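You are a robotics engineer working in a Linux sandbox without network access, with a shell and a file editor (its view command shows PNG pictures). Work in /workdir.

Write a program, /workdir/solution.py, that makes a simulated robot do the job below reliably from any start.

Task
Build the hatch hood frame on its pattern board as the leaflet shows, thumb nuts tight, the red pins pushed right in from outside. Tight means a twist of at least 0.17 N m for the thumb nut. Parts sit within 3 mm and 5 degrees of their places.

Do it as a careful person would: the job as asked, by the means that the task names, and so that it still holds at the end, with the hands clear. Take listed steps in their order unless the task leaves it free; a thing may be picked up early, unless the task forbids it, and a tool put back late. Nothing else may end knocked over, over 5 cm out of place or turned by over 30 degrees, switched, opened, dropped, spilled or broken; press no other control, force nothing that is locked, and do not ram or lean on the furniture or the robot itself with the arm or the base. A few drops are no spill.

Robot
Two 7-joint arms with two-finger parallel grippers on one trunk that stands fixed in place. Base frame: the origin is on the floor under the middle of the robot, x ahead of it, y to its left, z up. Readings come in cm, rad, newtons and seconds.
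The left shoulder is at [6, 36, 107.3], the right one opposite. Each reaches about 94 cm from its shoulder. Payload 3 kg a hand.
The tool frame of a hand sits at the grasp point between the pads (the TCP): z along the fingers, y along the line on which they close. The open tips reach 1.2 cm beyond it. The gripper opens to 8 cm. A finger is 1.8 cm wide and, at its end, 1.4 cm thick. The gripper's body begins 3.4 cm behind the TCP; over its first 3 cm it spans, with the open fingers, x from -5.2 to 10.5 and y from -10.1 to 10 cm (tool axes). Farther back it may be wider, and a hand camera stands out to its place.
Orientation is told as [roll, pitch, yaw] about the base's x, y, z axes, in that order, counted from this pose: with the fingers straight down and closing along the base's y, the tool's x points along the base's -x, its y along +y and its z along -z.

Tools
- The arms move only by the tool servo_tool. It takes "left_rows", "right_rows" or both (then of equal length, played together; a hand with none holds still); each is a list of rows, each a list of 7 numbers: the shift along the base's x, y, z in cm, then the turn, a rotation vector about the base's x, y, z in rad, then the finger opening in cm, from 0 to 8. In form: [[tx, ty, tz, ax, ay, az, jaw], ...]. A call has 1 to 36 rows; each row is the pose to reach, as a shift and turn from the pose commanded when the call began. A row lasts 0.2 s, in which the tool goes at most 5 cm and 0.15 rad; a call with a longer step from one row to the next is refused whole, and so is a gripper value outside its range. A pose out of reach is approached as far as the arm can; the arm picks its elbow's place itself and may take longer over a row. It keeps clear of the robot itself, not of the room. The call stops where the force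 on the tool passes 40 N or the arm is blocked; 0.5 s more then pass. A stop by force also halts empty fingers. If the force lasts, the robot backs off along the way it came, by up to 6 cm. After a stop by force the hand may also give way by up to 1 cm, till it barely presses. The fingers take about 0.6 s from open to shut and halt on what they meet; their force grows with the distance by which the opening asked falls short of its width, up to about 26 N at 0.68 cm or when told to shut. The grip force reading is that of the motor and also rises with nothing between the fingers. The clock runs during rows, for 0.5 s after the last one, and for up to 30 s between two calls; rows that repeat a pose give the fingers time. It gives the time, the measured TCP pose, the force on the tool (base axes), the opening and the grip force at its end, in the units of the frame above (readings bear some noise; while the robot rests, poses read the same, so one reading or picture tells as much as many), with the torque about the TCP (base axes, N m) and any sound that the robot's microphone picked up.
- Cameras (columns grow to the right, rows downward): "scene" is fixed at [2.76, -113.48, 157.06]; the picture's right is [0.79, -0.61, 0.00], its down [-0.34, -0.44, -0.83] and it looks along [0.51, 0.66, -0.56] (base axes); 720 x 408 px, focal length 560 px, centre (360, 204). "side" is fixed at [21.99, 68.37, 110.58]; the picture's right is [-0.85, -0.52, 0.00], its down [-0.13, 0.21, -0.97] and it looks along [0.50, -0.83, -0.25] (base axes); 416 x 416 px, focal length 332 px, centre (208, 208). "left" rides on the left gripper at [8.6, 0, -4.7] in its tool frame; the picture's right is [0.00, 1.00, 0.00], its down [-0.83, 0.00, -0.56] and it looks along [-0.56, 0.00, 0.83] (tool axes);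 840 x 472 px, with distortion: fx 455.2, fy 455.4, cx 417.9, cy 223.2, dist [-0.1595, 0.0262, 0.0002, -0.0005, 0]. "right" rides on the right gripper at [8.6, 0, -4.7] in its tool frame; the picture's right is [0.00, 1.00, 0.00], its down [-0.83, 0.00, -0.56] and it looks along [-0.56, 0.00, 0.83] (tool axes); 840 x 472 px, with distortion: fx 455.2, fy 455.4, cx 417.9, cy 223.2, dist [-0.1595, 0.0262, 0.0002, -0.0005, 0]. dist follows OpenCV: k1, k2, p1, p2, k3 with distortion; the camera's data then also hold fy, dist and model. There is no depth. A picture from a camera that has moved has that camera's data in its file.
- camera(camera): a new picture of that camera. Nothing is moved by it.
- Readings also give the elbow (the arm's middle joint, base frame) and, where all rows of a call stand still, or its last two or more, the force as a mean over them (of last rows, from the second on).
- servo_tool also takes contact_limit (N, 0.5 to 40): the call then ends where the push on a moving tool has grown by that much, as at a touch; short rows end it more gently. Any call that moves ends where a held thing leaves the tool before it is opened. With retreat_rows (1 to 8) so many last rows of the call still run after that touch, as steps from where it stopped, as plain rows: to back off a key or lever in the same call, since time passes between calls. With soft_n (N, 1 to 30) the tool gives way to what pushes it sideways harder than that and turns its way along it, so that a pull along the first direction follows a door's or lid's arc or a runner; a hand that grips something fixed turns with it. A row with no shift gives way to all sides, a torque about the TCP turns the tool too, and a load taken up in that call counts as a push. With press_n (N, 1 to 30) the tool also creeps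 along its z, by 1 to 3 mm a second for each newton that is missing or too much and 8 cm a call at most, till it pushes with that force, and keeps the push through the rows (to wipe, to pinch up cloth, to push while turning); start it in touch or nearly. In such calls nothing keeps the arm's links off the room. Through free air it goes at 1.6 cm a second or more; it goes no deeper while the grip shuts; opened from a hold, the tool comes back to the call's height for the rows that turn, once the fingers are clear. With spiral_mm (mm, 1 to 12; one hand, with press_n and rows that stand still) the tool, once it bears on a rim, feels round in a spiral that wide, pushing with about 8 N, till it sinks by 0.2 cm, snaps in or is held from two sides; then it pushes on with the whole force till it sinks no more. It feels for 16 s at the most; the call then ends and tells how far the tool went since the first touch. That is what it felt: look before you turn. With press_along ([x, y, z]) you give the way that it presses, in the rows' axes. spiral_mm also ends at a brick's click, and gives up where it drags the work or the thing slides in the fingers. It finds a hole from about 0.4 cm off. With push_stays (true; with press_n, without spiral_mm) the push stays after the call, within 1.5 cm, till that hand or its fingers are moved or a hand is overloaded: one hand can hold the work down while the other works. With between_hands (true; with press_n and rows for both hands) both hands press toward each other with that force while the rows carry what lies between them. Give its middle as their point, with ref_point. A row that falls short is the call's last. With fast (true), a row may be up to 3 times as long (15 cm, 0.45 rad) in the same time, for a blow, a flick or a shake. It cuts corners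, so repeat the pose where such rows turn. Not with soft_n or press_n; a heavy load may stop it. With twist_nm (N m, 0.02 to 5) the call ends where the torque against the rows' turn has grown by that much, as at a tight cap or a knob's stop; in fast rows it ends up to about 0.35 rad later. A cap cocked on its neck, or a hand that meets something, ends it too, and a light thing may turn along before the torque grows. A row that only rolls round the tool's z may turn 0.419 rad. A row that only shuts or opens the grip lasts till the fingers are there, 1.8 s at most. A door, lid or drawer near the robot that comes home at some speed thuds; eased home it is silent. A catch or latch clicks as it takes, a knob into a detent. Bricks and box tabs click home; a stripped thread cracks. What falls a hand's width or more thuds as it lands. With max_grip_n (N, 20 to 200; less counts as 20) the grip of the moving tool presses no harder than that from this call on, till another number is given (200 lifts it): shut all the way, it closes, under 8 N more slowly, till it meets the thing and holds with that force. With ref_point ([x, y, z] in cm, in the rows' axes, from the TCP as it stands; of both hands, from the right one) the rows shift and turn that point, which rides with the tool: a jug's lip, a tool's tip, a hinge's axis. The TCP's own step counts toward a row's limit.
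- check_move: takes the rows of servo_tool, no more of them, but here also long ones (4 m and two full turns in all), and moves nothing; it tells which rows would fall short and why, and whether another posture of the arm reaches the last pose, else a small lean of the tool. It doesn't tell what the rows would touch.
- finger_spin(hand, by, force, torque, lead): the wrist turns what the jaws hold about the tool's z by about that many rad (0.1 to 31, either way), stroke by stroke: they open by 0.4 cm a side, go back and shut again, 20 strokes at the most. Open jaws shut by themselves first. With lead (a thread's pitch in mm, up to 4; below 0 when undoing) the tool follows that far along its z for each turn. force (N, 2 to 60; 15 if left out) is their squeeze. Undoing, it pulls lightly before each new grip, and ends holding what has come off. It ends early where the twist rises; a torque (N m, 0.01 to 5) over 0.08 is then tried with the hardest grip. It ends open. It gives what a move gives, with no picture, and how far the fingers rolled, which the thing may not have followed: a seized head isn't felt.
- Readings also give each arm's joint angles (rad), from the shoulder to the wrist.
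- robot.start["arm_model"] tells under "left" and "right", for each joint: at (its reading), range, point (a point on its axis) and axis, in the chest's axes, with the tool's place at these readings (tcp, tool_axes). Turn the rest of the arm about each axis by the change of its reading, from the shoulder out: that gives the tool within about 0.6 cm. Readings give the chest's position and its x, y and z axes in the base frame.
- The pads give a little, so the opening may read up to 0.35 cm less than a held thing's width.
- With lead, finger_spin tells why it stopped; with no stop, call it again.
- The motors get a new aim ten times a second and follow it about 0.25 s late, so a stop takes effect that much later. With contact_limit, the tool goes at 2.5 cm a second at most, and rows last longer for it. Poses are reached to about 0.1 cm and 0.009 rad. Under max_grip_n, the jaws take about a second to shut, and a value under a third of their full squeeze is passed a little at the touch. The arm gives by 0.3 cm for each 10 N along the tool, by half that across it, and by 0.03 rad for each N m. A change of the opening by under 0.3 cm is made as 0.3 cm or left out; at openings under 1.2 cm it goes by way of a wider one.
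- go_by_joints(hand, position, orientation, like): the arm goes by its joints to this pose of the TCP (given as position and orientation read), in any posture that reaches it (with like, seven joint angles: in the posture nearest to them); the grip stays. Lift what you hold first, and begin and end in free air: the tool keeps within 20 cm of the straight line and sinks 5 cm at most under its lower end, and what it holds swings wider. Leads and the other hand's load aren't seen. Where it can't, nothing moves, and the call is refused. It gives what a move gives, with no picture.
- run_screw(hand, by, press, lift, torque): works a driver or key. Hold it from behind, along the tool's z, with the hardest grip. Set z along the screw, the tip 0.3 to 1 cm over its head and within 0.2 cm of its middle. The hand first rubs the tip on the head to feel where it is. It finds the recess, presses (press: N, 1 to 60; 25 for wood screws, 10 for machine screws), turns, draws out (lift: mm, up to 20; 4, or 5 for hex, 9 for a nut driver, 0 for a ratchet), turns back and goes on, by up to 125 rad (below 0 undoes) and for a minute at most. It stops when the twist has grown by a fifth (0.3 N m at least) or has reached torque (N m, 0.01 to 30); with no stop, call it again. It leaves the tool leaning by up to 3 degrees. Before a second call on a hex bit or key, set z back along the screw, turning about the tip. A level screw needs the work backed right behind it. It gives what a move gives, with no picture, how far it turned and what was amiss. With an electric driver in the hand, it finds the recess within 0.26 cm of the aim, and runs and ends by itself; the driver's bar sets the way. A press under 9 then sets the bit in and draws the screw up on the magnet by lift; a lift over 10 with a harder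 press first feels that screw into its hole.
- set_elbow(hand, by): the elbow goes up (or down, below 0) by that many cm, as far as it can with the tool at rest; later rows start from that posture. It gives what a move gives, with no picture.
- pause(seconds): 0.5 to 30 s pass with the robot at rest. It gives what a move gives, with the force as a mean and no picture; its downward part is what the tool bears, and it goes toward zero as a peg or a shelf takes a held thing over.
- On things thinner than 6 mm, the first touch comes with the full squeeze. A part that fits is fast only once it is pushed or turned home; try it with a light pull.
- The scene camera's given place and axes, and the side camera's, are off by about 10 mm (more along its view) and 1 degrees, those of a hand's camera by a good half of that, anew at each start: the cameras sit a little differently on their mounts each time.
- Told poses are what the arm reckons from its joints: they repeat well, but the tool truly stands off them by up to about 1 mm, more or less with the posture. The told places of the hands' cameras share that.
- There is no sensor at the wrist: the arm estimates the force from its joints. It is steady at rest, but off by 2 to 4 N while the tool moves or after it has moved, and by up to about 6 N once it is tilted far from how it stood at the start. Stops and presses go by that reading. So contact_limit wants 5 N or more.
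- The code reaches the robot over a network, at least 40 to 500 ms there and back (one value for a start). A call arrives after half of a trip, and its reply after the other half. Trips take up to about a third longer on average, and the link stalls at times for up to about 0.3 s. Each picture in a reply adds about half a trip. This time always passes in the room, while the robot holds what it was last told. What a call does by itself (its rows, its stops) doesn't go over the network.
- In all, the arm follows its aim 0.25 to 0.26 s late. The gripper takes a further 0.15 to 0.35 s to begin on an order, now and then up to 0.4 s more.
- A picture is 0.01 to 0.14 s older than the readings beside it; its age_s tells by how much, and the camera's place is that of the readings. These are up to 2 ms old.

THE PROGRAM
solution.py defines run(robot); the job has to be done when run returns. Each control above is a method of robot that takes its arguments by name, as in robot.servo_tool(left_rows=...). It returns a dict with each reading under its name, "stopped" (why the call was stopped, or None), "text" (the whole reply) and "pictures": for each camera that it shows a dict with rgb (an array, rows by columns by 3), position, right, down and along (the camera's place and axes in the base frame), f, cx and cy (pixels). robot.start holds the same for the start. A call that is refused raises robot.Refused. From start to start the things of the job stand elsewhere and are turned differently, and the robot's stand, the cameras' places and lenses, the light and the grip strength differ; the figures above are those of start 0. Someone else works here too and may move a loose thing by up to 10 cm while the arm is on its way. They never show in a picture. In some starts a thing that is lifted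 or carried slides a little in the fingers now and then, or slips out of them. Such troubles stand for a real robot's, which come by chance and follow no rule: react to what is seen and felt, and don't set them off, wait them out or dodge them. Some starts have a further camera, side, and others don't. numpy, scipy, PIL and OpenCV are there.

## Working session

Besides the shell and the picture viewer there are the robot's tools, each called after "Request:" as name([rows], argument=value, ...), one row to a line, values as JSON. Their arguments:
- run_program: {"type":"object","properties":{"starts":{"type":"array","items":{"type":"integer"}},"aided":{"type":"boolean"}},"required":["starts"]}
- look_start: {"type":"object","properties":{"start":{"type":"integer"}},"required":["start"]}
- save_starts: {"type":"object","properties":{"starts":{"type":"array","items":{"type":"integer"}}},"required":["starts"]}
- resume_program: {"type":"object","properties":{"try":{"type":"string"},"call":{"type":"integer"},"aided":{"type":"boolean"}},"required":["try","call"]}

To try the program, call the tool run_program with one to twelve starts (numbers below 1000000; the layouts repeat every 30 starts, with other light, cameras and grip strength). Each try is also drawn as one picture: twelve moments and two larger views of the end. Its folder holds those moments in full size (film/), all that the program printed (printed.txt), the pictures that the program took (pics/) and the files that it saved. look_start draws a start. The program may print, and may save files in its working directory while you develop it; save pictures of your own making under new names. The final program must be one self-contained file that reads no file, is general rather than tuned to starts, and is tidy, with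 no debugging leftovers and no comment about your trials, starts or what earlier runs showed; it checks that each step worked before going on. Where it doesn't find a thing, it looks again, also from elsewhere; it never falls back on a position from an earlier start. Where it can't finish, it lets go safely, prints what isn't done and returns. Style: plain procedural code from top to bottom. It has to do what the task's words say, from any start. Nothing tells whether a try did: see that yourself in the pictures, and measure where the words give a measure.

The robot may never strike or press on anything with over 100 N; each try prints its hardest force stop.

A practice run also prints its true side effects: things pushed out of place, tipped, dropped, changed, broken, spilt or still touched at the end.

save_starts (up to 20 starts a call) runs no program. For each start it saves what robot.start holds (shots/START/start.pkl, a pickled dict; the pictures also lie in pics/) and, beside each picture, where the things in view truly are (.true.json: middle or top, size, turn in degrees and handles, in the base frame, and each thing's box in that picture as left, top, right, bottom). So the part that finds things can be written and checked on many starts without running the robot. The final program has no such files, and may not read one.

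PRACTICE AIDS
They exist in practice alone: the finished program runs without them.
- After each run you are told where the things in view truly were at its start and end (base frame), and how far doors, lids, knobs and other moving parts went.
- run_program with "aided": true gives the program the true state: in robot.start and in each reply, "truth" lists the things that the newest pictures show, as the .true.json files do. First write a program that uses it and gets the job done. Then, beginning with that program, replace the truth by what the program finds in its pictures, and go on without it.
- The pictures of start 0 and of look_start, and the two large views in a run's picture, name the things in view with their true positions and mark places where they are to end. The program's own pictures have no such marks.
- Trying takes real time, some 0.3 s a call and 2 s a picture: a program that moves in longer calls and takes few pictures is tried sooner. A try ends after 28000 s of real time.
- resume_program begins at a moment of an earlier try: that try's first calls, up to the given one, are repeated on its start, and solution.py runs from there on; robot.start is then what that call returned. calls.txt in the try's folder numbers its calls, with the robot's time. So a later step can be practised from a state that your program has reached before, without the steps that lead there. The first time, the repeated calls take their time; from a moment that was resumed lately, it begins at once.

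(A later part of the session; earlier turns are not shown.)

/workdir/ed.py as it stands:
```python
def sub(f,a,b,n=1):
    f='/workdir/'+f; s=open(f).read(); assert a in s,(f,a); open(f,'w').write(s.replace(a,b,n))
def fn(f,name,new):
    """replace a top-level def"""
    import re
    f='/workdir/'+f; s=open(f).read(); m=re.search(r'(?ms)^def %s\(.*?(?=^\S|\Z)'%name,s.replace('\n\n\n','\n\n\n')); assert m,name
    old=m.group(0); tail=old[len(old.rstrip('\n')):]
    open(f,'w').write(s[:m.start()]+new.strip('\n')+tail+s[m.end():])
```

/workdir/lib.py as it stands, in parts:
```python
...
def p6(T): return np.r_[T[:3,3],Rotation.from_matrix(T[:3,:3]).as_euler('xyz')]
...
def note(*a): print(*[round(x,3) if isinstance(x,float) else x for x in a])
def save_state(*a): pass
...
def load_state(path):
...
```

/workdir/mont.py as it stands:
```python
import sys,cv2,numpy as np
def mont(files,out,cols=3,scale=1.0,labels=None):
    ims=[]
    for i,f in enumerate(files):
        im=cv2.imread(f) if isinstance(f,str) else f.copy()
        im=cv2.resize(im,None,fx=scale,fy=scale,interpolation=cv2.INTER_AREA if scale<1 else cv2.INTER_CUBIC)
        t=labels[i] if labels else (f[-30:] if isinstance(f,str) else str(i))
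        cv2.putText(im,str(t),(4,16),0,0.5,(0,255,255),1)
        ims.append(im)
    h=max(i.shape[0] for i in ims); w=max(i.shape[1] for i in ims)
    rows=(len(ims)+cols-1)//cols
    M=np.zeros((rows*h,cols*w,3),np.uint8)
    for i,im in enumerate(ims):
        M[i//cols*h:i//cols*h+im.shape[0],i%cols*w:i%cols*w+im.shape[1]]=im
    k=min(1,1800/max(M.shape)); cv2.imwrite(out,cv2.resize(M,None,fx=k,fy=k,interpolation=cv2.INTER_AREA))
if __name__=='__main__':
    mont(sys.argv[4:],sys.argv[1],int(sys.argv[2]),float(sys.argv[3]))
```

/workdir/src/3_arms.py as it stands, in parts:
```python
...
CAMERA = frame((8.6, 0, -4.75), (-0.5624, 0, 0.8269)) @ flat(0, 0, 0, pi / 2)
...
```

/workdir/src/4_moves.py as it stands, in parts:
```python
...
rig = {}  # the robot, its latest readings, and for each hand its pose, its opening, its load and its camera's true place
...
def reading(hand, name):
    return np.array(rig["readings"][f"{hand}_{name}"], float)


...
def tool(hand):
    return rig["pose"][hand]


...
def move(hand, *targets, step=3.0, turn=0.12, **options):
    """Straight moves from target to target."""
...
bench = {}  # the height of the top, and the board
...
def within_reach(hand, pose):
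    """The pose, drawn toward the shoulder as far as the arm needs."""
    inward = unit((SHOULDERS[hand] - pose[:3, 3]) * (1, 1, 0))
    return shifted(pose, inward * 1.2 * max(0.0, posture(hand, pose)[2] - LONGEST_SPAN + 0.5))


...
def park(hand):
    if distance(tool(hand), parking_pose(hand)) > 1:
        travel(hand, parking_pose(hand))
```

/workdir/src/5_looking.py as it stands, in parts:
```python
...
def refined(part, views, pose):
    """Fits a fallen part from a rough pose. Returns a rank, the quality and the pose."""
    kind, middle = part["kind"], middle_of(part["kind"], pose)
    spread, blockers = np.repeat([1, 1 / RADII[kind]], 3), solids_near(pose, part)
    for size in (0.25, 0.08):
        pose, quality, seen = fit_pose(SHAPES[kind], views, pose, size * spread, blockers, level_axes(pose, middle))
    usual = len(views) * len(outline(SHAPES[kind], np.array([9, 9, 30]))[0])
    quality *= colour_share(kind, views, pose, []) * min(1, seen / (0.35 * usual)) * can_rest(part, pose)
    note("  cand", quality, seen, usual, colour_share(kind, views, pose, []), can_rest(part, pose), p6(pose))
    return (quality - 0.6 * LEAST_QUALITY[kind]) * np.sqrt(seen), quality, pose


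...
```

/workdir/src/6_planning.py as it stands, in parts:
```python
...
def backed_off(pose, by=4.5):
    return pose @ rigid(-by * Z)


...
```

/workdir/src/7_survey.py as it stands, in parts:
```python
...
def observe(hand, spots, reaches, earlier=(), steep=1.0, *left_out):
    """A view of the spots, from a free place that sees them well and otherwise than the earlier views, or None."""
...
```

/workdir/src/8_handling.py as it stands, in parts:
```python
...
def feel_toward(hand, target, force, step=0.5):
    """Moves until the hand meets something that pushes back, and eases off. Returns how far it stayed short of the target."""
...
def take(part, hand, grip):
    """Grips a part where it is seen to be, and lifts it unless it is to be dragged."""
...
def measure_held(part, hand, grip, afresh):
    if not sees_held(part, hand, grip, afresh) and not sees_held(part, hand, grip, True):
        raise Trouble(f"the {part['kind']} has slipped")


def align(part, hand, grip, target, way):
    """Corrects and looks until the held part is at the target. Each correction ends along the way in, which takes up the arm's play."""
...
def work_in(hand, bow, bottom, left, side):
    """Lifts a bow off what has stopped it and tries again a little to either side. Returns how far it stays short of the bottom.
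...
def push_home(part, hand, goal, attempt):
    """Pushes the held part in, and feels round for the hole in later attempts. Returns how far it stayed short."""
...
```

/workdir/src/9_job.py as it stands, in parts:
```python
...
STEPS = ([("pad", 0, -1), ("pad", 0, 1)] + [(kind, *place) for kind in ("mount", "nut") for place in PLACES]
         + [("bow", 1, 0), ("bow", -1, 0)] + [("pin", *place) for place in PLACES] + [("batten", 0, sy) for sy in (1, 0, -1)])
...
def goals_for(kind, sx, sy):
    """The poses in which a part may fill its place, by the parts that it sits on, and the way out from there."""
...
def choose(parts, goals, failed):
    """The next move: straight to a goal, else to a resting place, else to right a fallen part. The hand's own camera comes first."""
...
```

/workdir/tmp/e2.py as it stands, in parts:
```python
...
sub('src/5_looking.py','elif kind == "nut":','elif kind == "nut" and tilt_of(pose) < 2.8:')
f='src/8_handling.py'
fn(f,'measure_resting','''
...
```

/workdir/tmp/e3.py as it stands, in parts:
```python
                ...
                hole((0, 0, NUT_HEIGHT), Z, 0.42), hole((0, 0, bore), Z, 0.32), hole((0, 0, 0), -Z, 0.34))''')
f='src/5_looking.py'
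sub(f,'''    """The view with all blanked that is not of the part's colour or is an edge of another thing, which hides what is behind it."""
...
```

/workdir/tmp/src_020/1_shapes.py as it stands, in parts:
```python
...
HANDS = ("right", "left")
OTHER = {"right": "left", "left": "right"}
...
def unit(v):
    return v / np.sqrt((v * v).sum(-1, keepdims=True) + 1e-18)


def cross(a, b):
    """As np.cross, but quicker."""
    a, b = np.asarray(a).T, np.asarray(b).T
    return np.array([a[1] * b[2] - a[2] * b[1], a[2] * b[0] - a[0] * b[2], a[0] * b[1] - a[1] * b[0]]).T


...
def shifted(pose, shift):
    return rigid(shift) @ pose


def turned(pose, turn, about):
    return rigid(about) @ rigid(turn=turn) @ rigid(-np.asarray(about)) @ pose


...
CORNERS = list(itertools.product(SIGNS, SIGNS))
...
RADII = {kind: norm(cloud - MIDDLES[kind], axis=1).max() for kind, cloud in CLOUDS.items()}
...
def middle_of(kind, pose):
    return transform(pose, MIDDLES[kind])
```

View /workdir/runs/022_start20/film.png

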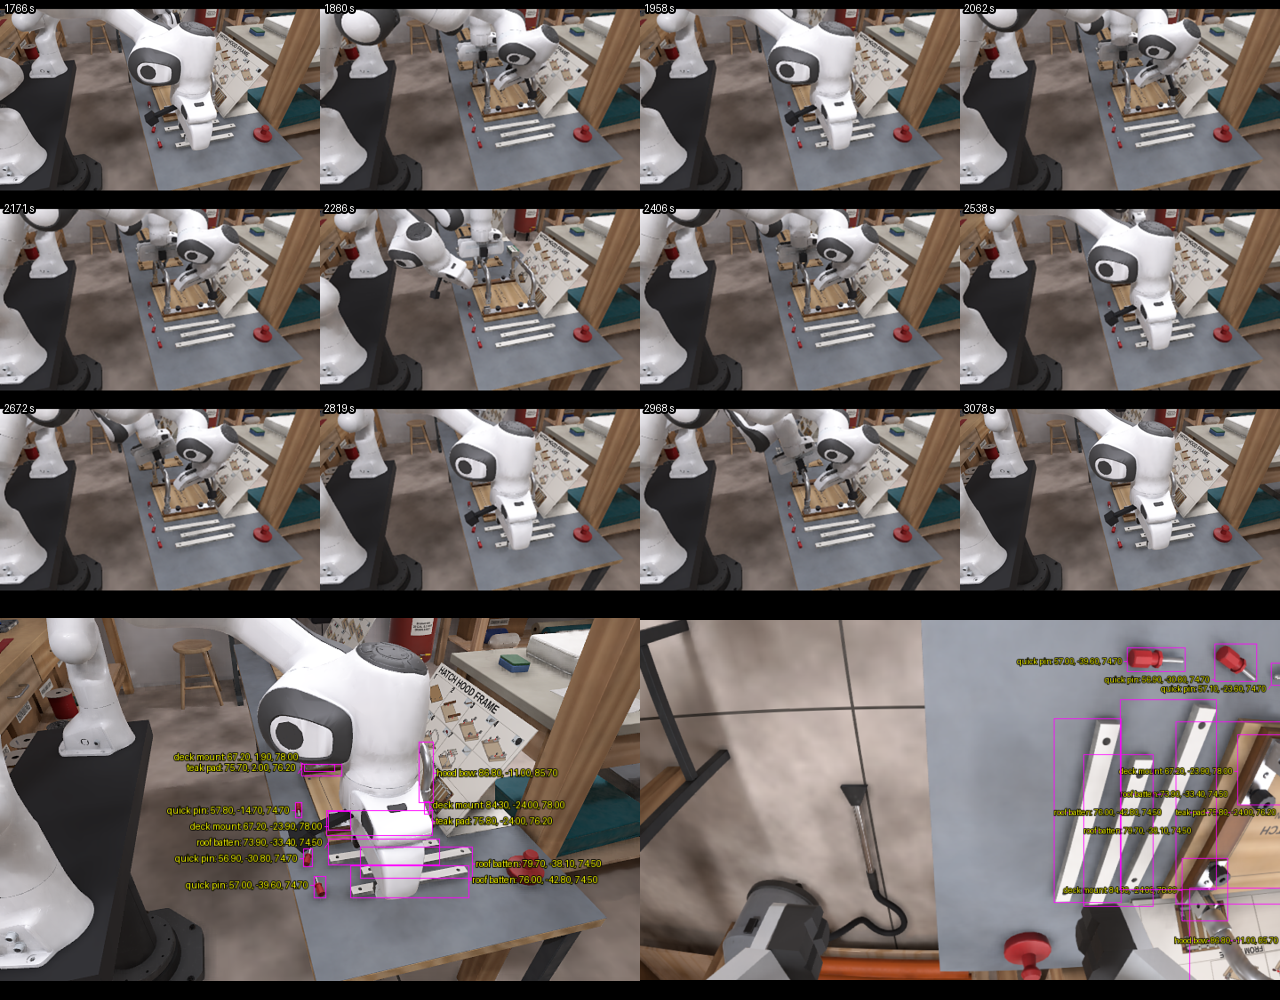

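```bash
cd /workdir; export OMP_NUM_THREADS=1 OPENBLAS_NUM_THREADS=1; grep -n -A22 "^def rub" runs/021_start20/solution.py; grep -vE '!!|cand|anchor|align|measure' runs/021_start20/notes.txt | cut -c1-160 | sed -n 1,70p; cat lib.py; cat t39.py
```

```text
1715:def rub(hand, across):
1716-    """Rubs the held part lightly to and fro on what has stopped it, so that it drops in where it fits."""
1717-    start = tool(hand)
1718-    play(hand, [shifted(start, (0.2 + 0.3 * t) * np.sin(4 * pi * t) * across - (0.08 + 0.25 * t) * Z) for t in np.arange(1, 37) / 36])
1719-
1720-
1721-def push_home(part, hand, goal, searching):
1722-    """Pushes the held part in, feeling round for the hole if asked to. Returns how far it stayed short."""
1723-    kind, inward = part["kind"], -unit(goal["way"])
1724-    start, depth = tool(hand), misfit(part, goal["pose"])[0] @ inward
1725-    bottom = shifted(start, (depth + 0.15) * inward)
1726-    left = feel_toward(hand, bottom, 10, 0.4) - 0.15
1727-    for _ in range(2 if kind == "bow" else 0):
1728-        if left > 0.3:
1729-            rub(hand, goal["pose"][:3, 1 if left > 1.4 else 0])
1730-            note("rubbed", reading(hand, "position"), reading(hand, "wrist_force"), reading(hand, "ft_torque"))
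1731-            left = feel_toward(hand, bottom, 10, 0.4) - 0.15
1732-    if left > 0.3 and searching and kind != "bow":
1733-        play(hand, [tool(hand)] * 3, press_n=10, spiral_mm=3, press_along=inward.tolist())
1734-        rig["pose"][hand] = read_pose(hand)
1735-        left = depth - (tool(hand) - start)[:3, 3] @ inward
1736-        note("spiral", left)
1737-    if kind == "pin" and left < 1.5:
 759   1766 p2 =====plan bow -1 0 left watched [ 0.     0.    15.     3.142  0.     1.571] from [73.956 24.771 74.703  0.     0.     1.57 ] to [ 64.874 -11.151 
 763   1775 p3 feel False 0.027 [-1.5 -0.4  1.1]
 764   1777 p3 shut 2.16 35.9 [-1.2  0.3  2.2]
 785   1810 p11 feel True 2.929 [-0.9 -1.3 -2.5]
 786   1811 p11 feel True 2.919 [-1.8 -1.9 -1.8]
 787   1819 p11 rubbed [ 64.73 -10.57  94.69] [-0.6  0.2  3.9] [-0.16 -0.15  0.06]
 788   1820 p11 feel True 2.889 [ 0.2 -1.8  0. ]
 789   1828 p11 rubbed [ 64.74 -10.57  94.67] [-1.1  0.1  3.3] [-0.07 -0.15 -0.05]
 790   1830 p11 feel True 2.879 [ 0.4 -1.7 -1.4]
 790   1830 p11 pushed 2.729
 790   1830 p11 not seated 2.729 [ 0.007  0.086 -3.31 ] [ 0.004 -0.    -0.004]
 805   1852 p17 feel True 2.646 [-0.3 -2.8 -3.4]
 806   1854 p17 feel True 2.626 [-1.5 -4.1 -2.6]
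 807   1862 p17 rubbed [ 64.73 -10.83  94.39] [-2.  -5.6  1.1] [-0.21 -0.07  0.1 ]
 808   1863 p17 feel True 2.436 [-0.6 -2.6 -2.3]
 809   1871 p17 rubbed [ 64.64 -11.11  94.12] [-1.  -5.1 -0.5] [ 0.05 -0.09  0.11]
 810   1872 p17 feel True 2.286 [-0.7 -3.9 -2.7]
 810   1872 p17 pushed 2.136
 810   1872 p17 not seated 2.136 [ 0.03  -0.075 -3.308] [-0.003 -0.002 -0.   ]
 827   1897 p24 feel True 2.658 [-0.9 -1.9 -1.4]
 828   1898 p24 feel True 2.598 [-1.7 -2.3 -2.1]
 829   1906 p24 rubbed [ 64.64 -10.83  94.33] [-0.4 -7.1  3.2] [ 0.22 -0.08 -0.03]
 830   1907 p24 feel True 2.478 [ 0.1 -3.1  0.6]
 831   1915 p24 rubbed [ 64.61 -10.92  94.24] [ 0.3 -7.3  3.8] [ 0.2  -0.08  0.07]
 832   1916 p24 feel True 2.348 [-0.4 -1.9 -0.8]
 832   1916 p24 pushed 2.198
 832   1916 p24 not seated 2.198 [ 0.016  0.033 -3.325] [-0.    -0.     0.004]
 842   1935 p27 feel True 2.774 [-2.3 -1.5 -1.3]
 843   1937 p27 feel True 2.764 [-0.5 -3.1 -1.6]
 844   1945 p27 rubbed [ 64.67 -10.76  94.36] [-0.3 -5.2  1.7] [ 0.04 -0.08  0.  ]
 845   1946 p27 feel True 2.634 [-0.7 -3.4  0.3]
 846   1954 p27 rubbed [ 64.64 -10.8   94.31] [ 0.5 -5.7  3.6] [ 0.05 -0.02 -0.04]
 847   1955 p27 feel True 2.524 [ 0.  -1.6 -1.8]
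 847   1955 p27 pushed 2.374
 847   1955 p27 not seated 2.374 [ 0.019  0.026 -3.258] [ 0.003 -0.    -0.001]
 853   1969 p29 TROUBLE the bow did not go in
 853   1969 p29 truth [86.8, -11.0, 85.7]/-90.0 [64.7, -11.1, 88.9]/-90.0
 853   1969 p29 STATE t1969
 856   1982 p29 feel True 2.718 [-1.5 -0.3 -1.7]
 857   1983 p29 feel True 2.718 [-0.8 -0.5 -1.3]
 860   1988 p29 TROUBLE the left hand was stopped on its way
 860   1988 p29 truth [86.8, -11.0, 85.7]/-90.0 [72.7, 23.8, 85.4]/0.0
 860   1988 p29 STATE t1988
 861   1989 p29 TROUBLE the left hand was stopped on its way
 861   1989 p29 truth [86.8, -11.0, 85.7]/-90.0 [72.7, 23.8, 85.4]/0.0
 861   1989 p29 STATE t1989
 862   1991 p29 TROUBLE the left hand was stopped on its way
 862   1991 p29 truth [86.8, -11.0, 85.7]/-90.0 [72.7, 23.8, 85.4]/0.0
 862   1991 p29 STATE t1990
 862   1991 p29 CRASH Traceback (most recent call last):
  File "solution.py", line 2090, in run
    try: dev_run(rec)
         ~~~~~~~^^^^^
  File "solution.py", line 2098, in dev_run
    build(*STEPS[k]); save_state('s%d'%(k+1))
    ~~~~~^^^^^^^^^^^
  File "solution.py", line 1994, in build
    raise Trouble(f"no way was found to fit a {kind}")
<run_path>.Trouble: no way was found to fit a bow

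 862   1991 p29 STATE crash
 862   1991 p29 cpu {'OPENBLAS_NUM_THREADS': '1', 'OMP_NUM_THREADS': '1'} 2 21.061 MB 128
import glob,pickle
for f in sorted(glob.glob('/workdir/src/[0-9]*.py')):
    exec(compile(open(f).read(),f,'exec'))
np.set_printoptions(suppress=True,linewidth=200,precision=3)
from mont import mont
def overlay(view,body,pose,zoom=2,pad=15,blockers=(),crop=True,col=(0,255,0),im=None):
    P,_=visible_edges(view,body,pose,blockers); uv=project(view,transform(inv(view['eye'])@pose,P))
    img=np.clip(view['image'],0,255).astype(np.uint8)[...,::-1]
    lo,hi=np.array([0,0]),np.array(img.shape[1::-1])
    if crop and len(uv): lo=np.maximum(uv.min(0)-pad,0).astype(int); hi=np.minimum(uv.max(0)+pad,hi).astype(int)
    if im is None: im=cv2.resize(img[lo[1]:hi[1],lo[0]:hi[0]],None,fx=zoom,fy=zoom,interpolation=cv2.INTER_CUBIC)
    for u in (uv-lo+.5)*zoom-.5: cv2.circle(im,(int(u[0]*16),int(u[1]*16)),14,col,-1,cv2.LINE_AA,4)
    return im
def p6(T): return np.r_[T[:3,3],Rotation.from_matrix(T[:3,:3]).as_euler('xyz')]
def load_views(run):
    from PIL import Image
    V=pickle.load(open(f'/workdir/runs/{run}/views.pkl','rb'))
    files=[f for f in sorted(glob.glob(f'/workdir/runs/{run}/pics/*.png')) if not f.split('/')[-1].startswith('000_')]
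    for v,f in zip(V,files):
        v['image']=cv2.GaussianBlur(np.array(Image.open(f).convert('RGB')).astype(np.float32),(0,0),0.7)
        v['gradients']=[cv2.Scharr(v['image'],-1,dx,1-dx,scale=1/32) for dx in (1,0)]
    return V
def note(*a): print(*[round(x,3) if isinstance(x,float) else x for x in a])
def save_state(*a): pass
def show_truth(*a): pass
def load_state(path):
    s=pickle.load(open(f'/workdir/runs/{path}.pkl','rb')); rig.update(s[0]); things[:]=s[1]; bench.update(s[2])
    for t in things:
        t.setdefault('hints',[])
        if t['kind']=='nut': t['way']=LIFTS['nut']*Z
        t.setdefault('way',(3.3 if t['kind'] in('pad','bow') else 2.3)*Z)
        if not t['built'] and t['kind'] in GRIPS: t['pose']=rested(t['kind'],t['pose'])
    blank={'image':np.zeros((472,840,3)),'focal':np.array([455.,455.]),'centre':np.array([418.,223.]),'dist':np.array([-0.16,0.026,0,0,0])}
    rig['view']={h:blank for h in HANDS}
def pic_files(run):
    n=sum(c[0]=='camera' for c in pickle.load(open(f'/workdir/runs/{run}/log.pkl','rb')))
    return all_pics(run)[-n:]
def all_pics(run): return [f for f in sorted(glob.glob(f'/workdir/runs/{run}/pics/*.png'),key=lambda f:int(f.split('/')[-1].split('_')[0])) if not f.split('/')[-1].startswith('000_')]
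def fill(run,v):
    from PIL import Image
    v['image']=np.array(Image.open(pic_files(run)[v['pic']-1]).convert('RGB'))
    return v
def load_fits(run):
    F=[]
    with open(f'/workdir/runs/{run}/fits.pkl','rb') as f:
        while True:
            try: x=pickle.load(f)
            except EOFError: return F
            F+=x if isinstance(x,list) else [x]
from lib import *
import sys,re,os
R=[]
for d in sorted(sum([glob.glob(f'runs/{r}*') for r in sys.argv[1:]],[])):
    if not os.path.exists(d+'/s6.pkl'): continue
    load_state(d[5:]+'/s6'); B=inv(bench['board']); cur=None
    for l in open(d+'/notes.txt'):
        w=l.split()
        if len(w)<5: continue
        if w[3]=='=====plan': cur=(w[4],int(w[5]),int(w[6]),w[7],w[8])
        if cur and cur[0]=='mount':
            v=[np.array(x.split(),float) for x in re.findall(r'\[(.*?)\]',l)] if w[3] in('align','seated','built') else None
            if v: e=-(v[0][1]+cur[1]*5.2*v[1][2])
            if w[3]=='align': al=e
            if w[3]=='seated': se=e
            if w[3]=='built':
                g=transform(B@goals_for(*cur[:3])[0]['pose'],(5.2,0,0))[1]-13*cur[2]
                R.append((cur[1],cur[2],g,al,se,e,g+e,-v[1][2]))
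R=np.array(R)
for c in CORNERS:
    r=R[(R[:,0]==c[0])&(R[:,1]==c[1])][:,2:]; print(c,len(r),'goal,align,seated,built,total,yaw mean',r.mean(0),'sd',r.std(0),'corr seated/built %.2f sd diff %.3f'%(np.corrcoef(r[:,2],r[:,3])[0,1],(r[:,2]-r[:,3]).std()))
```

```bash
cd /workdir; export OMP_NUM_THREADS=1 OPENBLAS_NUM_THREADS=1; cat ed.py; cat > t40.py <<'E'
from lib import *
load_state('022_start20/t3069')
part=rig['held']['left']; print(p6(tool('left')), p6(tool('right')))
part['pose']=tool('left')@part['in_hand']; rig['held']['left']=None; rig['opening']['left']=3.38
rig['pose']['left']=backed_off(tool('left'))
print(p6(part['pose']))
def travel(h,p): print('travel',h,p6(p)); rig['pose'][h]=p
def look(h): return {'eye':tool(h)@CAMERA}
def set_fingers(*a): pass
kind='bow'; radius=RADII[kind]; print(radius)
spot = middle_of(kind, part['pose']) * (1, 1, 0) + bench["top"] * Z
for size in (12,22):
  square = [spot + 0.4 * (size + radius) * np.array([sx, sy, 0]) for sx, sy in CORNERS]
  _r=route
  for h in HANDS[::-1]:
    keep=dict(rig['pose'])
    print(size,h,observe(h,square,(25,31,37,42),[],0.6,part) is not None)
    rig['pose']=keep
E
python t40.py
```

```text
def sub(f,a,b,n=1):
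    f='/workdir/'+f; s=open(f).read(); assert a in s,(f,a); open(f,'w').write(s.replace(a,b,n))
def fn(f,name,new):
    """replace a top-level def"""
    import re
    f='/workdir/'+f; s=open(f).read(); m=re.search(r'(?ms)^def %s\(.*?(?=^\S|\Z)'%name,s.replace('\n\n\n','\n\n\n')); assert m,name
    old=m.group(0); tail=old[len(old.rstrip('\n')):]
    open(f,'w').write(s[:m.start()]+new.strip('\n')+tail+s[m.end():])
[69.23  14.29  96.67   2.915 -0.012  2.652] [ 60.    -57.6    98.903   3.142   0.      3.142]
[70.983 12.115 81.678 -0.012 -0.073 -2.06 ]
17.519490348947798
12 left False
12 right FalseTraceback (most recent call last):
  File "/workdir/src/4_moves.py", line 27, in command
    reply = getattr(rig["robot"], name)(**arguments)
                    ~~~^^^^^^^^^
KeyError: 'robot'

During handling of the above exception, another exception occurred:

Traceback (most recent call last):
  File "/workdir/t40.py", line 17, in <module>
    print(size,h,observe(h,square,(25,31,37,42),[],0.6,part) is not None)
                 ~~~~~~~^^^^^^^^^^^^^^^^^^^^^^^^^^^^^^^^^^^^
  File "/workdir/src/7_survey.py", line 38, in observe
    travel(hand, pose)
    ~~~~~~^^^^^^^^^^^^
  File "/workdir/src/4_moves.py", line 174, in travel
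    follow_route(hand, goal)
    ~~~~~~~~~~~~^^^^^^^^^^^^
  File "/workdir/src/4_moves.py", line 165, in follow_route
    if move(hand, *corners, step=2.0 if held else 3.5) or distance(read_pose(hand), goal) > 1:
       ~~~~^^^^^^^^^^^^^^^^^^^^^^^^^^^^^^^^^^^^^^^^^^^
  File "/workdir/src/4_moves.py", line 62, in move
    return play(hand, poses[1:] + poses[-1:], **options)
  File "/workdir/src/4_moves.py", line 48, in play
    reply = command("servo_tool", **{f"{hand}_rows": np.round(rows, 4).tolist()}, **options)
  File "/workdir/src/4_moves.py", line 28, in command
    except rig["robot"].Refused as refusal:
           ~~~^^^^^^^^^
KeyError: 'robot'
```

```bash
cd /workdir; export OMP_NUM_THREADS=1 OPENBLAS_NUM_THREADS=1; cat > t40.py <<'E'
from lib import *
import lib
load_state('022_start20/t3069')
part=rig['held']['left']; print(p6(tool('left')), p6(tool('right')))
part['pose']=tool('left')@part['in_hand']; rig['held']['left']=None; rig['opening']['left']=3.38
rig['pose']['left']=backed_off(tool('left'))
print(p6(part['pose']))
def travel(h,p): print('travel',h,p6(p)); rig['pose'][h]=p
lib.travel=travel
lib.look=lambda h: {'eye':tool(h)@CAMERA}
lib.set_fingers=lambda *a: 0
_r=route
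def rr(*a,**k):
    r=_r(*a,**k); print('route',p6(a[2]),r is not None); return r
lib.route=rr
kind='bow'; radius=RADII[kind]; print(radius)
spot = middle_of(kind, part['pose']) * (1, 1, 0) + bench["top"] * Z
for size in (12,22):
  square = [spot + 0.4 * (size + radius) * np.array([sx, sy, 0]) for sx, sy in CORNERS]
  for h in HANDS[::-1]:
    keep=dict(rig['pose'])
    print(size,h,observe(h,square,(25,31,37,42),[],0.6,part) is not None)
    rig['pose']=keep
E
python t40.py
```

```text
[69.23  14.29  96.67   2.915 -0.012  2.652] [ 60.    -57.6    98.903   3.142   0.      3.142]
[70.983 12.115 81.678 -0.012 -0.073 -2.06 ]
17.519490348947798
12 left False
12 right False
route [ 64.351  12.775 106.666   3.142  -0.25    3.142] True
travel left [ 64.351  12.775 106.666   3.142  -0.25    3.142]
22 left True
route [46.031  2.231 93.011  3.142  0.5   -2.749] True
travel right [46.031  2.231 93.011  3.142  0.5   -2.749]
22 right True
```

```bash
cd /workdir; export OMP_NUM_THREADS=1 OPENBLAS_NUM_THREADS=1; python - <<'E'
from ed import *
sub('src/7_survey.py','* (1, 1, 0) + bench["top"] * Z','* (1, 1, 0) + (bench["top"] + 3.5) * Z')
sub('src/5_looking.py','usual = len(views) * len(','usual = 1 + len(views) * len(')
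fn('src/8_handling.py','work_in','''
def lean_in(hand, bow, out):
    """Starts a bow in its forks with one foot first, and sweeps that foot outward till it leans on the wall of its fork.

    From there the other foot finds its fork even if the two stand a little too near together.
    """
    start, feet = tool(hand), bow["pose"][:3, 3]
    path = [(0.035, -0.25, 0.0), (0.0, 0.45, 0.92), (0.0, 0.05, 1.35)]
    for tilt, aside, down in path:
        if move(hand, shifted(turned(start, tilt * cross(Z, out), feet), aside * out - down * Z), step=0.08, contact_limit=10):
            break
        note("leaned", reading(hand, "position"), reading(hand, "wrist_force"), reading(hand, "ft_torque"))
''')
sub('src/8_handling.py','''    left = feel_toward(hand, bottom, 10, 0.4) - 0.15
    if kind == "bow" and left > 0.3:
        left = work_in(hand, goal["pose"], bottom, left + 0.15, (-1) ** attempt) - 0.15
    elif left > 0.3 and attempt:
''','''    if kind == "bow" and attempt:
        lean_in(hand, part, (-1) ** attempt * goal["pose"][:3, 1])
    left = feel_toward(hand, bottom, 10, 0.4) - 0.15
    if 0.3 < left < (1.4 if kind == "bow" else 9 * attempt):
''')
E
cat > exp/bowtest.py <<'E'
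def dev_run(robot):
    load_state(robot)
    k=sum(t['built'] for t in things)-1
    kind,sx,sy=STEPS[k]
    loose=[t for t in things if t['kind']==kind and not t['built']]
    goals=goals_for(kind,sx,sy)
    part,hand,grip,goal=choose(loose,goals,[])
    park(OTHER[hand]); take(part,hand,grip)
    way=goal['way']; hover=shifted(goal['pose'],way)
    travel(hand, within_reach(hand, shifted(hover, 1.5 * Z) @ inv(part["in_hand"])))
    measure_held(part, hand, grip, True)
    save_state('hover')
    for attempt in range(1,9):
        align(part, hand, grip, hover, way)
        start = tool(hand)
        left = push_home(part, hand, goal, attempt)
        note('RESULT',attempt,left)
        move(hand, shifted(tool(hand), (start - tool(hand))[:3, 3] @ unit(way) * unit(way)), step=0.6)
        measure_held(part, hand, grip, False)
E
python build.py exp/bowtest.py runs/020_start20/s11.pkl
```

```text
resume at call (757,)
2134 lines
```

Request:
resume_program(try="020_start20", call=757, aided=true)

```text
start 20: the program ran to its end; ended at 1924 s after 116 calls; force stops 0; side effects: hood bow1 is still touched; picture: runs/023_start20/film.png
truly, at the start (base frame, cm): teak pad middle [73.6, 11.3, 75.0], turned -94.0 degrees; teak pad middle [74.0, 18.0, 75.0], turned -90.0 degrees; deck mount middle [68.8, -49.1, 75.6], turned -98.0 degrees; quick pin middle [57.8, -14.7, 74.7], turned 170.0 degrees; deck mount middle [71.6, -55.3, 75.6], turned -71.0 degrees; quick pin middle [57.1, -23.6, 74.7], turned -172.0 degrees; deck mount middle [85.9, -49.0, 75.6], turned -58.0 degrees; quick pin middle [56.9, -30.8, 74.7], turned 155.0 degrees; deck mount middle [57.8, -48.5, 75.6], turned -39.0 degrees; quick pin middle [57.0, -39.6, 74.7],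 turned -179.0 degrees; hood bow middle [74.0, 32.1, 83.6], turned 0.0 degrees; hood bow middle [74.0, 24.9, 83.6], turned 0.0 degrees; roof batten middle [73.9, -33.4, 74.5], turned -92.0 degrees; roof batten middle [79.7, -38.1, 74.5], turned -89.0 degrees; roof batten middle [76.0, -42.8, 74.5], turned -90.0 degrees; thumb nut middle [56.9, 15.5, 75.0], turned -42.0 degrees
truly, at the end (base frame, cm): teak pad middle [75.8, -24.0, 76.2], turned -90.0 degrees; teak pad middle [75.7, 2.0, 76.2], turned -90.0 degrees; deck mount middle [67.2, 1.9, 78.0], turned 90.0 degrees; quick pin middle [57.8, -14.7, 74.7], turned 170.0 degrees; deck mount middle [84.3, -24.0, 78.0], turned -90.0 degrees; quick pin middle [57.1, -23.6, 74.7], turned -172.0 degrees; deck mount middle [67.2, -23.9, 78.0], turned 90.0 degrees; quick pin middle [56.9, -30.8, 74.7], turned 155.0 degrees; deck mount middle [84.3, 2.0, 78.0], turned -90.0 degrees; quick pin middle [57.0, -39.6, 74.7], turned -179.0 degrees; hood bow middle [86.8, -11.0, 85.7], turned -90.0 degrees; hood bow middle [64.7, -10.9, 88.8], turned -90.0 degrees; roof batten middle [73.9, -33.4, 74.5], turned -92.0 degrees; roof batten middle [79.7, -38.1, 74.5], turned -89.0 degrees; roof batten middle [76.0, -42.8, 74.5], turned -90.0 degrees; thumb nut middle [70.0, 2.0, 77.9], turned -65.0 degrees
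```

```bash
cd /workdir; grep -vE 'cand|anchor|measure' runs/023_start20/notes.txt | cut -c1-170
```

```text
 763   1775 p3 feel False -0.033 [-1.2 -0.3  1.1]
 764   1777 p3 shut 2.16 36.2 [-1.1 -0.1  1. ]
 772   1797 p5 STATE hover
 772   1797 p5 align [-0.135  0.316 -1.554] [ 0.007  0.004 -0.001]
 774   1799 p6 align [ 0.04   0.023 -0.015] [ 0.001 -0.003  0.   ]
 775   1801 p6 leaned [ 64.84 -11.24  95.  ] [-1.2  0.2 -3.5] [ 0.09 -0.02  0.1 ]
 776   1801 p6 !! servo_tool stopped in row 12 (left hand): the force on the tool changed by as much as was asked; the commanded pose now l []
 777   1804 p6 !! servo_tool stopped in row 4 (left hand): the force on the tool changed by as much as was asked; the commanded pose now li []
 777   1806 p6 feel True 2.912 [-0.5  0.7 -2.7]
 778   1806 p6 !! servo_tool stopped in row 3 (left hand): the force on the tool changed by as much as was asked; the commanded pose now li []
 778   1807 p6 feel True 2.797 [-0.2  2.3 -1.5]
 779   1807 p6 !! servo_tool stopped in row 3 (left hand): the force on the tool changed by as much as was asked; the commanded pose now li []
 779   1808 p6 feel True 2.773 [-0.5  2.5 -1.2]
 779   1808 p6 pushed 2.623
 779   1808 p6 RESULT 1 2.623
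 781   1810 p7 align [-0.151  0.266 -0.022] [ 0.005 -0.009 -0.001]
 783   1811 p8 align [0.058 0.007 0.012] [ 0.001 -0.002  0.   ]
 785   1813 p9 align [ 0.075 -0.033 -0.044] [-0.001 -0.003  0.001]
 787   1814 p10 align [0.028 0.049 0.024] [ 0.003 -0.002 -0.   ]
 788   1817 p10 leaned [ 64.74 -10.59  94.96] [-0.2  0.2 -2.5] [0.05 0.06 0.09]
 789   1820 p10 leaned [ 64.75 -10.36  94.  ] [-1.2 -1.6 -3.5] [-0.17 -0.04  0.1 ]
 790   1820 p10 !! servo_tool stopped in row 8 (left hand): the force on the tool changed by as much as was asked; the commanded pose now li []
 791   1822 p10 !! servo_tool stopped in row 3 (left hand): the force on the tool changed by as much as was asked; the commanded pose now li []
 791   1823 p10 feel True 2.447 [-0.6 -0.3 -2.5]
 791   1823 p10 pushed 2.297
 791   1823 p10 RESULT 2 2.297
 793   1825 p11 align [-0.021  0.303  0.002] [ 0.041 -0.     0.004]
 795   1826 p12 align [ 0.025 -0.048 -0.031] [-0.002 -0.002 -0.003]
 797   1828 p13 align [-0.022 -0.05   0.002] [-0.001 -0.001 -0.004]
 799   1830 p14 align [ 0.091 -0.06  -0.032] [-0.003 -0.003  0.006]
 801   1831 p15 align [-0.032 -0.043  0.025] [-0.002  0.004 -0.003]
 803   1833 p16 align [ 0.05   0.038 -0.045] [ 0.002 -0.001 -0.002]
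 804   1835 p16 leaned [ 64.7  -11.12  94.96] [-1.   0.2 -3. ] [0.09 0.04 0.11]
 805   1838 p16 leaned [ 64.72 -11.27  94.12] [ 0.3  0.3 -1.1] [0.2  0.01 0.06]
 806   1841 p16 leaned [ 64.64 -11.25  94.15] [-1.  -6.4  5.7] [0.13 0.02 0.08]
 807   1841 p16 !! servo_tool stopped in row 4 (left hand): the force on the tool changed by as much as was asked; the commanded pose now li []
 807   1842 p16 feel True 2.608 [-1.7 -1.1 -2. ]
 807   1842 p16 pushed 2.458
 807   1842 p16 RESULT 3 2.458
 809   1843 p17 align [-0.074  0.188  0.129] [-0.014  0.003 -0.004]
 811   1845 p18 align [ 0.048 -0.095 -0.105] [-0.006 -0.002 -0.001]
 813   1847 p19 align [ 0.049 -0.116 -0.026] [-0.006 -0.003 -0.001]
 815   1848 p20 align [ 0.019  0.04  -0.007] [0.001 0.    0.006]
 817   1850 p21 align [0.003 0.045 0.027] [ 0.001 -0.001 -0.003]
 818   1852 p21 leaned [ 64.75 -10.6   94.93] [-0.6 -1.8 -3.8] [0.32 0.01 0.09]
 819   1855 p21 leaned [ 64.79 -10.48  94.05] [-1.2 -0.7 -2.5] [-0.09 -0.07  0.18]
 820   1855 p21 !! servo_tool stopped in row 8 (left hand): the force on the tool changed by as much as was asked; the commanded pose now li []
 821   1858 p21 !! servo_tool stopped in row 3 (left hand): the force on the tool changed by as much as was asked; the commanded pose now li []
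 821   1859 p21 feel True 2.582 [-0.7  0.1 -2.7]
 821   1859 p21 pushed 2.432
 821   1859 p21 RESULT 4 2.432
 823   1860 p22 align [-0.069  0.28   0.152] [ 0.039 -0.001 -0.002]
 825   1862 p23 align [ 0.006 -0.033 -0.07 ] [ 0.001  0.001 -0.002]
 826   1864 p23 leaned [ 64.63 -11.03  95.  ] [-1.9  0.7 -4. ] [-0.04 -0.05  0.07]
 827   1868 p23 leaned [ 64.66 -11.14  94.27] [0.  2.  1.7] [ 0.21 -0.03  0.06]
 828   1868 p23 !! servo_tool stopped in row 9 (left hand): the force on the tool changed by as much as was asked; the commanded pose now li []
 829   1870 p23 !! servo_tool stopped in row 3 (left hand): the force on the tool changed by as much as was asked; the commanded pose now li []
 829   1871 p23 feel True 2.708 [ 0.3 -4.  -1. ]
 829   1871 p23 pushed 2.558
 829   1871 p23 RESULT 5 2.558
 831   1873 p24 align [0.04  0.165 0.023] [-0.011 -0.     0.003]
 833   1874 p25 align [ 0.004 -0.142 -0.038] [-0.009  0.003  0.004]
 835   1876 p26 align [ 0.034 -0.065 -0.068] [-0.002 -0.    -0.004]
 837   1878 p27 align [ 0.024 -0.062  0.04 ] [-0.002 -0.001 -0.004]
 839   1879 p28 align [-0.051  0.044  0.027] [0.002 0.001 0.003]
 841   1881 p29 align [ 0.007 -0.074 -0.052] [-0.003 -0.001  0.005]
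 844   1884 p30 leaned [ 64.72 -10.65  94.97] [-1.3 -0.1 -2.8] [ 0.05 -0.08  0.06]
 845   1888 p30 leaned [ 64.71 -10.49  94.08] [-2.1 -1.3 -2.1] [-0.02 -0.1   0.2 ]
 846   1888 p30 !! servo_tool stopped in row 8 (left hand): the force on the tool changed by as much as was asked; the commanded pose now li []
 847   1890 p30 !! servo_tool stopped in row 3 (left hand): the force on the tool changed by as much as was asked; the commanded pose now li []
 847   1891 p30 feel True 2.419 [-1.1 -0.3 -1.7]
 847   1891 p30 pushed 2.269
 847   1891 p30 RESULT 6 2.269
 849   1893 p31 align [0.123 0.144 0.102] [ 0.041 -0.006  0.001]
 851   1894 p32 align [ 0.044  0.035 -0.058] [ 0.001 -0.001  0.   ]
 853   1896 p33 align [ 0.024  0.042 -0.051] [ 0.001 -0.001 -0.   ]
 854   1898 p33 leaned [ 64.69 -11.18  95.01] [-1.6  0.5 -3.4] [-0.11  0.01  0.13]
 855   1901 p33 leaned [ 64.67 -11.33  94.2 ] [-2.1  2.6 -1.3] [ 0.07 -0.15  0.06]
 856   1904 p33 leaned [ 64.6  -11.31  94.15] [-1.9 -5.8  4.5] [ 0.01 -0.08  0.09]
 857   1904 p33 !! servo_tool stopped in row 4 (left hand): the force on the tool changed by as much as was asked; the commanded pose now li []
 857   1905 p33 feel True 2.567 [-1.2 -2.4 -2.2]
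 857   1905 p33 pushed 2.417
 857   1905 p33 RESULT 7 2.417
 859   1906 p34 align [ 0.266 -0.059 -0.01 ] [-0.029 -0.013 -0.001]
 861   1908 p35 align [ 0.049  0.014 -0.004] [ 0.003 -0.005 -0.001]
 863   1910 p36 align [0.04  0.043 0.002] [ 0.003 -0.004 -0.001]
 865   1911 p37 align [-0.084 -0.014  0.012] [-0.002  0.005 -0.001]
 867   1913 p38 align [ 0.008 -0.042 -0.026] [-0.003  0.005 -0.001]
 868   1915 p38 leaned [ 64.7  -10.71  95.02] [-1.  -1.  -3.4] [ 0.08 -0.04  0.13]
 869   1918 p38 leaned [ 64.62 -10.86  94.54] [ 0.3 -4.3  0.8] [-0.3   0.12  0.23]
 870   1921 p38 leaned [ 64.68 -11.08  94.32] [-0.9 -0.8  6.6] [-0.09  0.11  0.23]
 871   1921 p38 !! servo_tool stopped in row 4 (left hand): the force on the tool changed by as much as was asked; the commanded pose now li []
 871   1922 p38 feel True 2.76 [-0.8 -4.  -0.8]
 871   1922 p38 pushed 2.61
 871   1922 p38 RESULT 8 2.61
 873   1924 p39 cpu {'OPENBLAS_NUM_THREADS': '1', 'OMP_NUM_THREADS': '1'} 2 10.017 MB 124
```

```bash
cd /workdir; export OMP_NUM_THREADS=1 OPENBLAS_NUM_THREADS=1; cat t38.py; cat t32.py; timeout 500 python t38.py 023_start20 2>&1 | tail -20
```

```text
from lib import *
import sys,os
for run in sys.argv[1:]:
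  if not os.path.exists(f'runs/{run}/s11.pkl'): continue
  F=load_fits(run); load_state(run+'/s11'); B=inv(bench['board']); seen=set()
  for f in F:
    if f['kind']=='bow' and len(f['views'])==2 and f['call'] not in seen and f['result'][0][2,3]>78.5:
        sx=np.sign(transform(B,f['result'][0][:3,3])[0]); ms=[built('mount',(sx*5.8,s*13,0)) for s in SIGNS]
        seen.add(f['call']); V=[fill(run,dict(v)) for v in f['views']]; o=''; ys=[]
        for m in ms:
            p,q,n=fit_pose(SHAPES['mount'],V,m['pose'],[.1,.1,0,0,0,.03],solids_near(m['pose'],m)+solids_of('bow',f['result'][0]),rigid((5.2,0,0)))
            o+=' | %s yaw %.3f (was %s) q %.2f'%(transform(B@p,(5.2,0,0))[:2],wrap(2*yaw_of(B@p))/2,transform(B@m['pose'],(5.2,0,0))[:2],q); ys.append(transform(B@p,(5.2,0,0))[1])
        print(run,f['call'],o,'gap %.2f'%(ys[0]-ys[1]-26))
from lib import *
import sys,os,re
for d in sorted(sum([glob.glob(f'runs/{r}*') for r in sys.argv[1:]],[])):
    run=d[5:]
    if not os.path.exists(d+'/s6.pkl'): continue
    load_state(run+'/s6'); B=inv(bench['board']); o=run
    tries={}; cur=None
    for l in open(d+'/notes.txt'):
        w=l.split()
        if len(w)>6 and w[3]=='=====plan': cur=tuple(w[4:7])
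        if len(w)>4 and w[3]=='pushed': tries[cur]=tries.get(cur,0)+1
    for sx in (1,-1):
        f=[transform(B@built('mount',(sx*5.8,s*13,0))['pose'],(5.2,0,0)) for s in SIGNS]
        pg=[transform(B@built('pad',(0,s*13,0))['pose'],(8.3*sx*np.sign((B@built('pad',(0,s*13,0))['pose'])[0,0]),0,0)) for s in SIGNS]
        o+=' | y %.2f %.2f peg %.2f %.2f gap %.2f tries %s'%(f[0][1]-13,f[1][1]+13,pg[0][1]-13,pg[1][1]+13,f[0][1]-f[1][1]-26,tries.get(('bow',str(sx),'0')))
    print(o,'| pins',[v for k,v in tries.items() if k[0]=='pin'],'nuts',[v for k,v in tries.items() if k[0]=='nut'],'m',[v for k,v in tries.items() if k[0]=='mount'])
```

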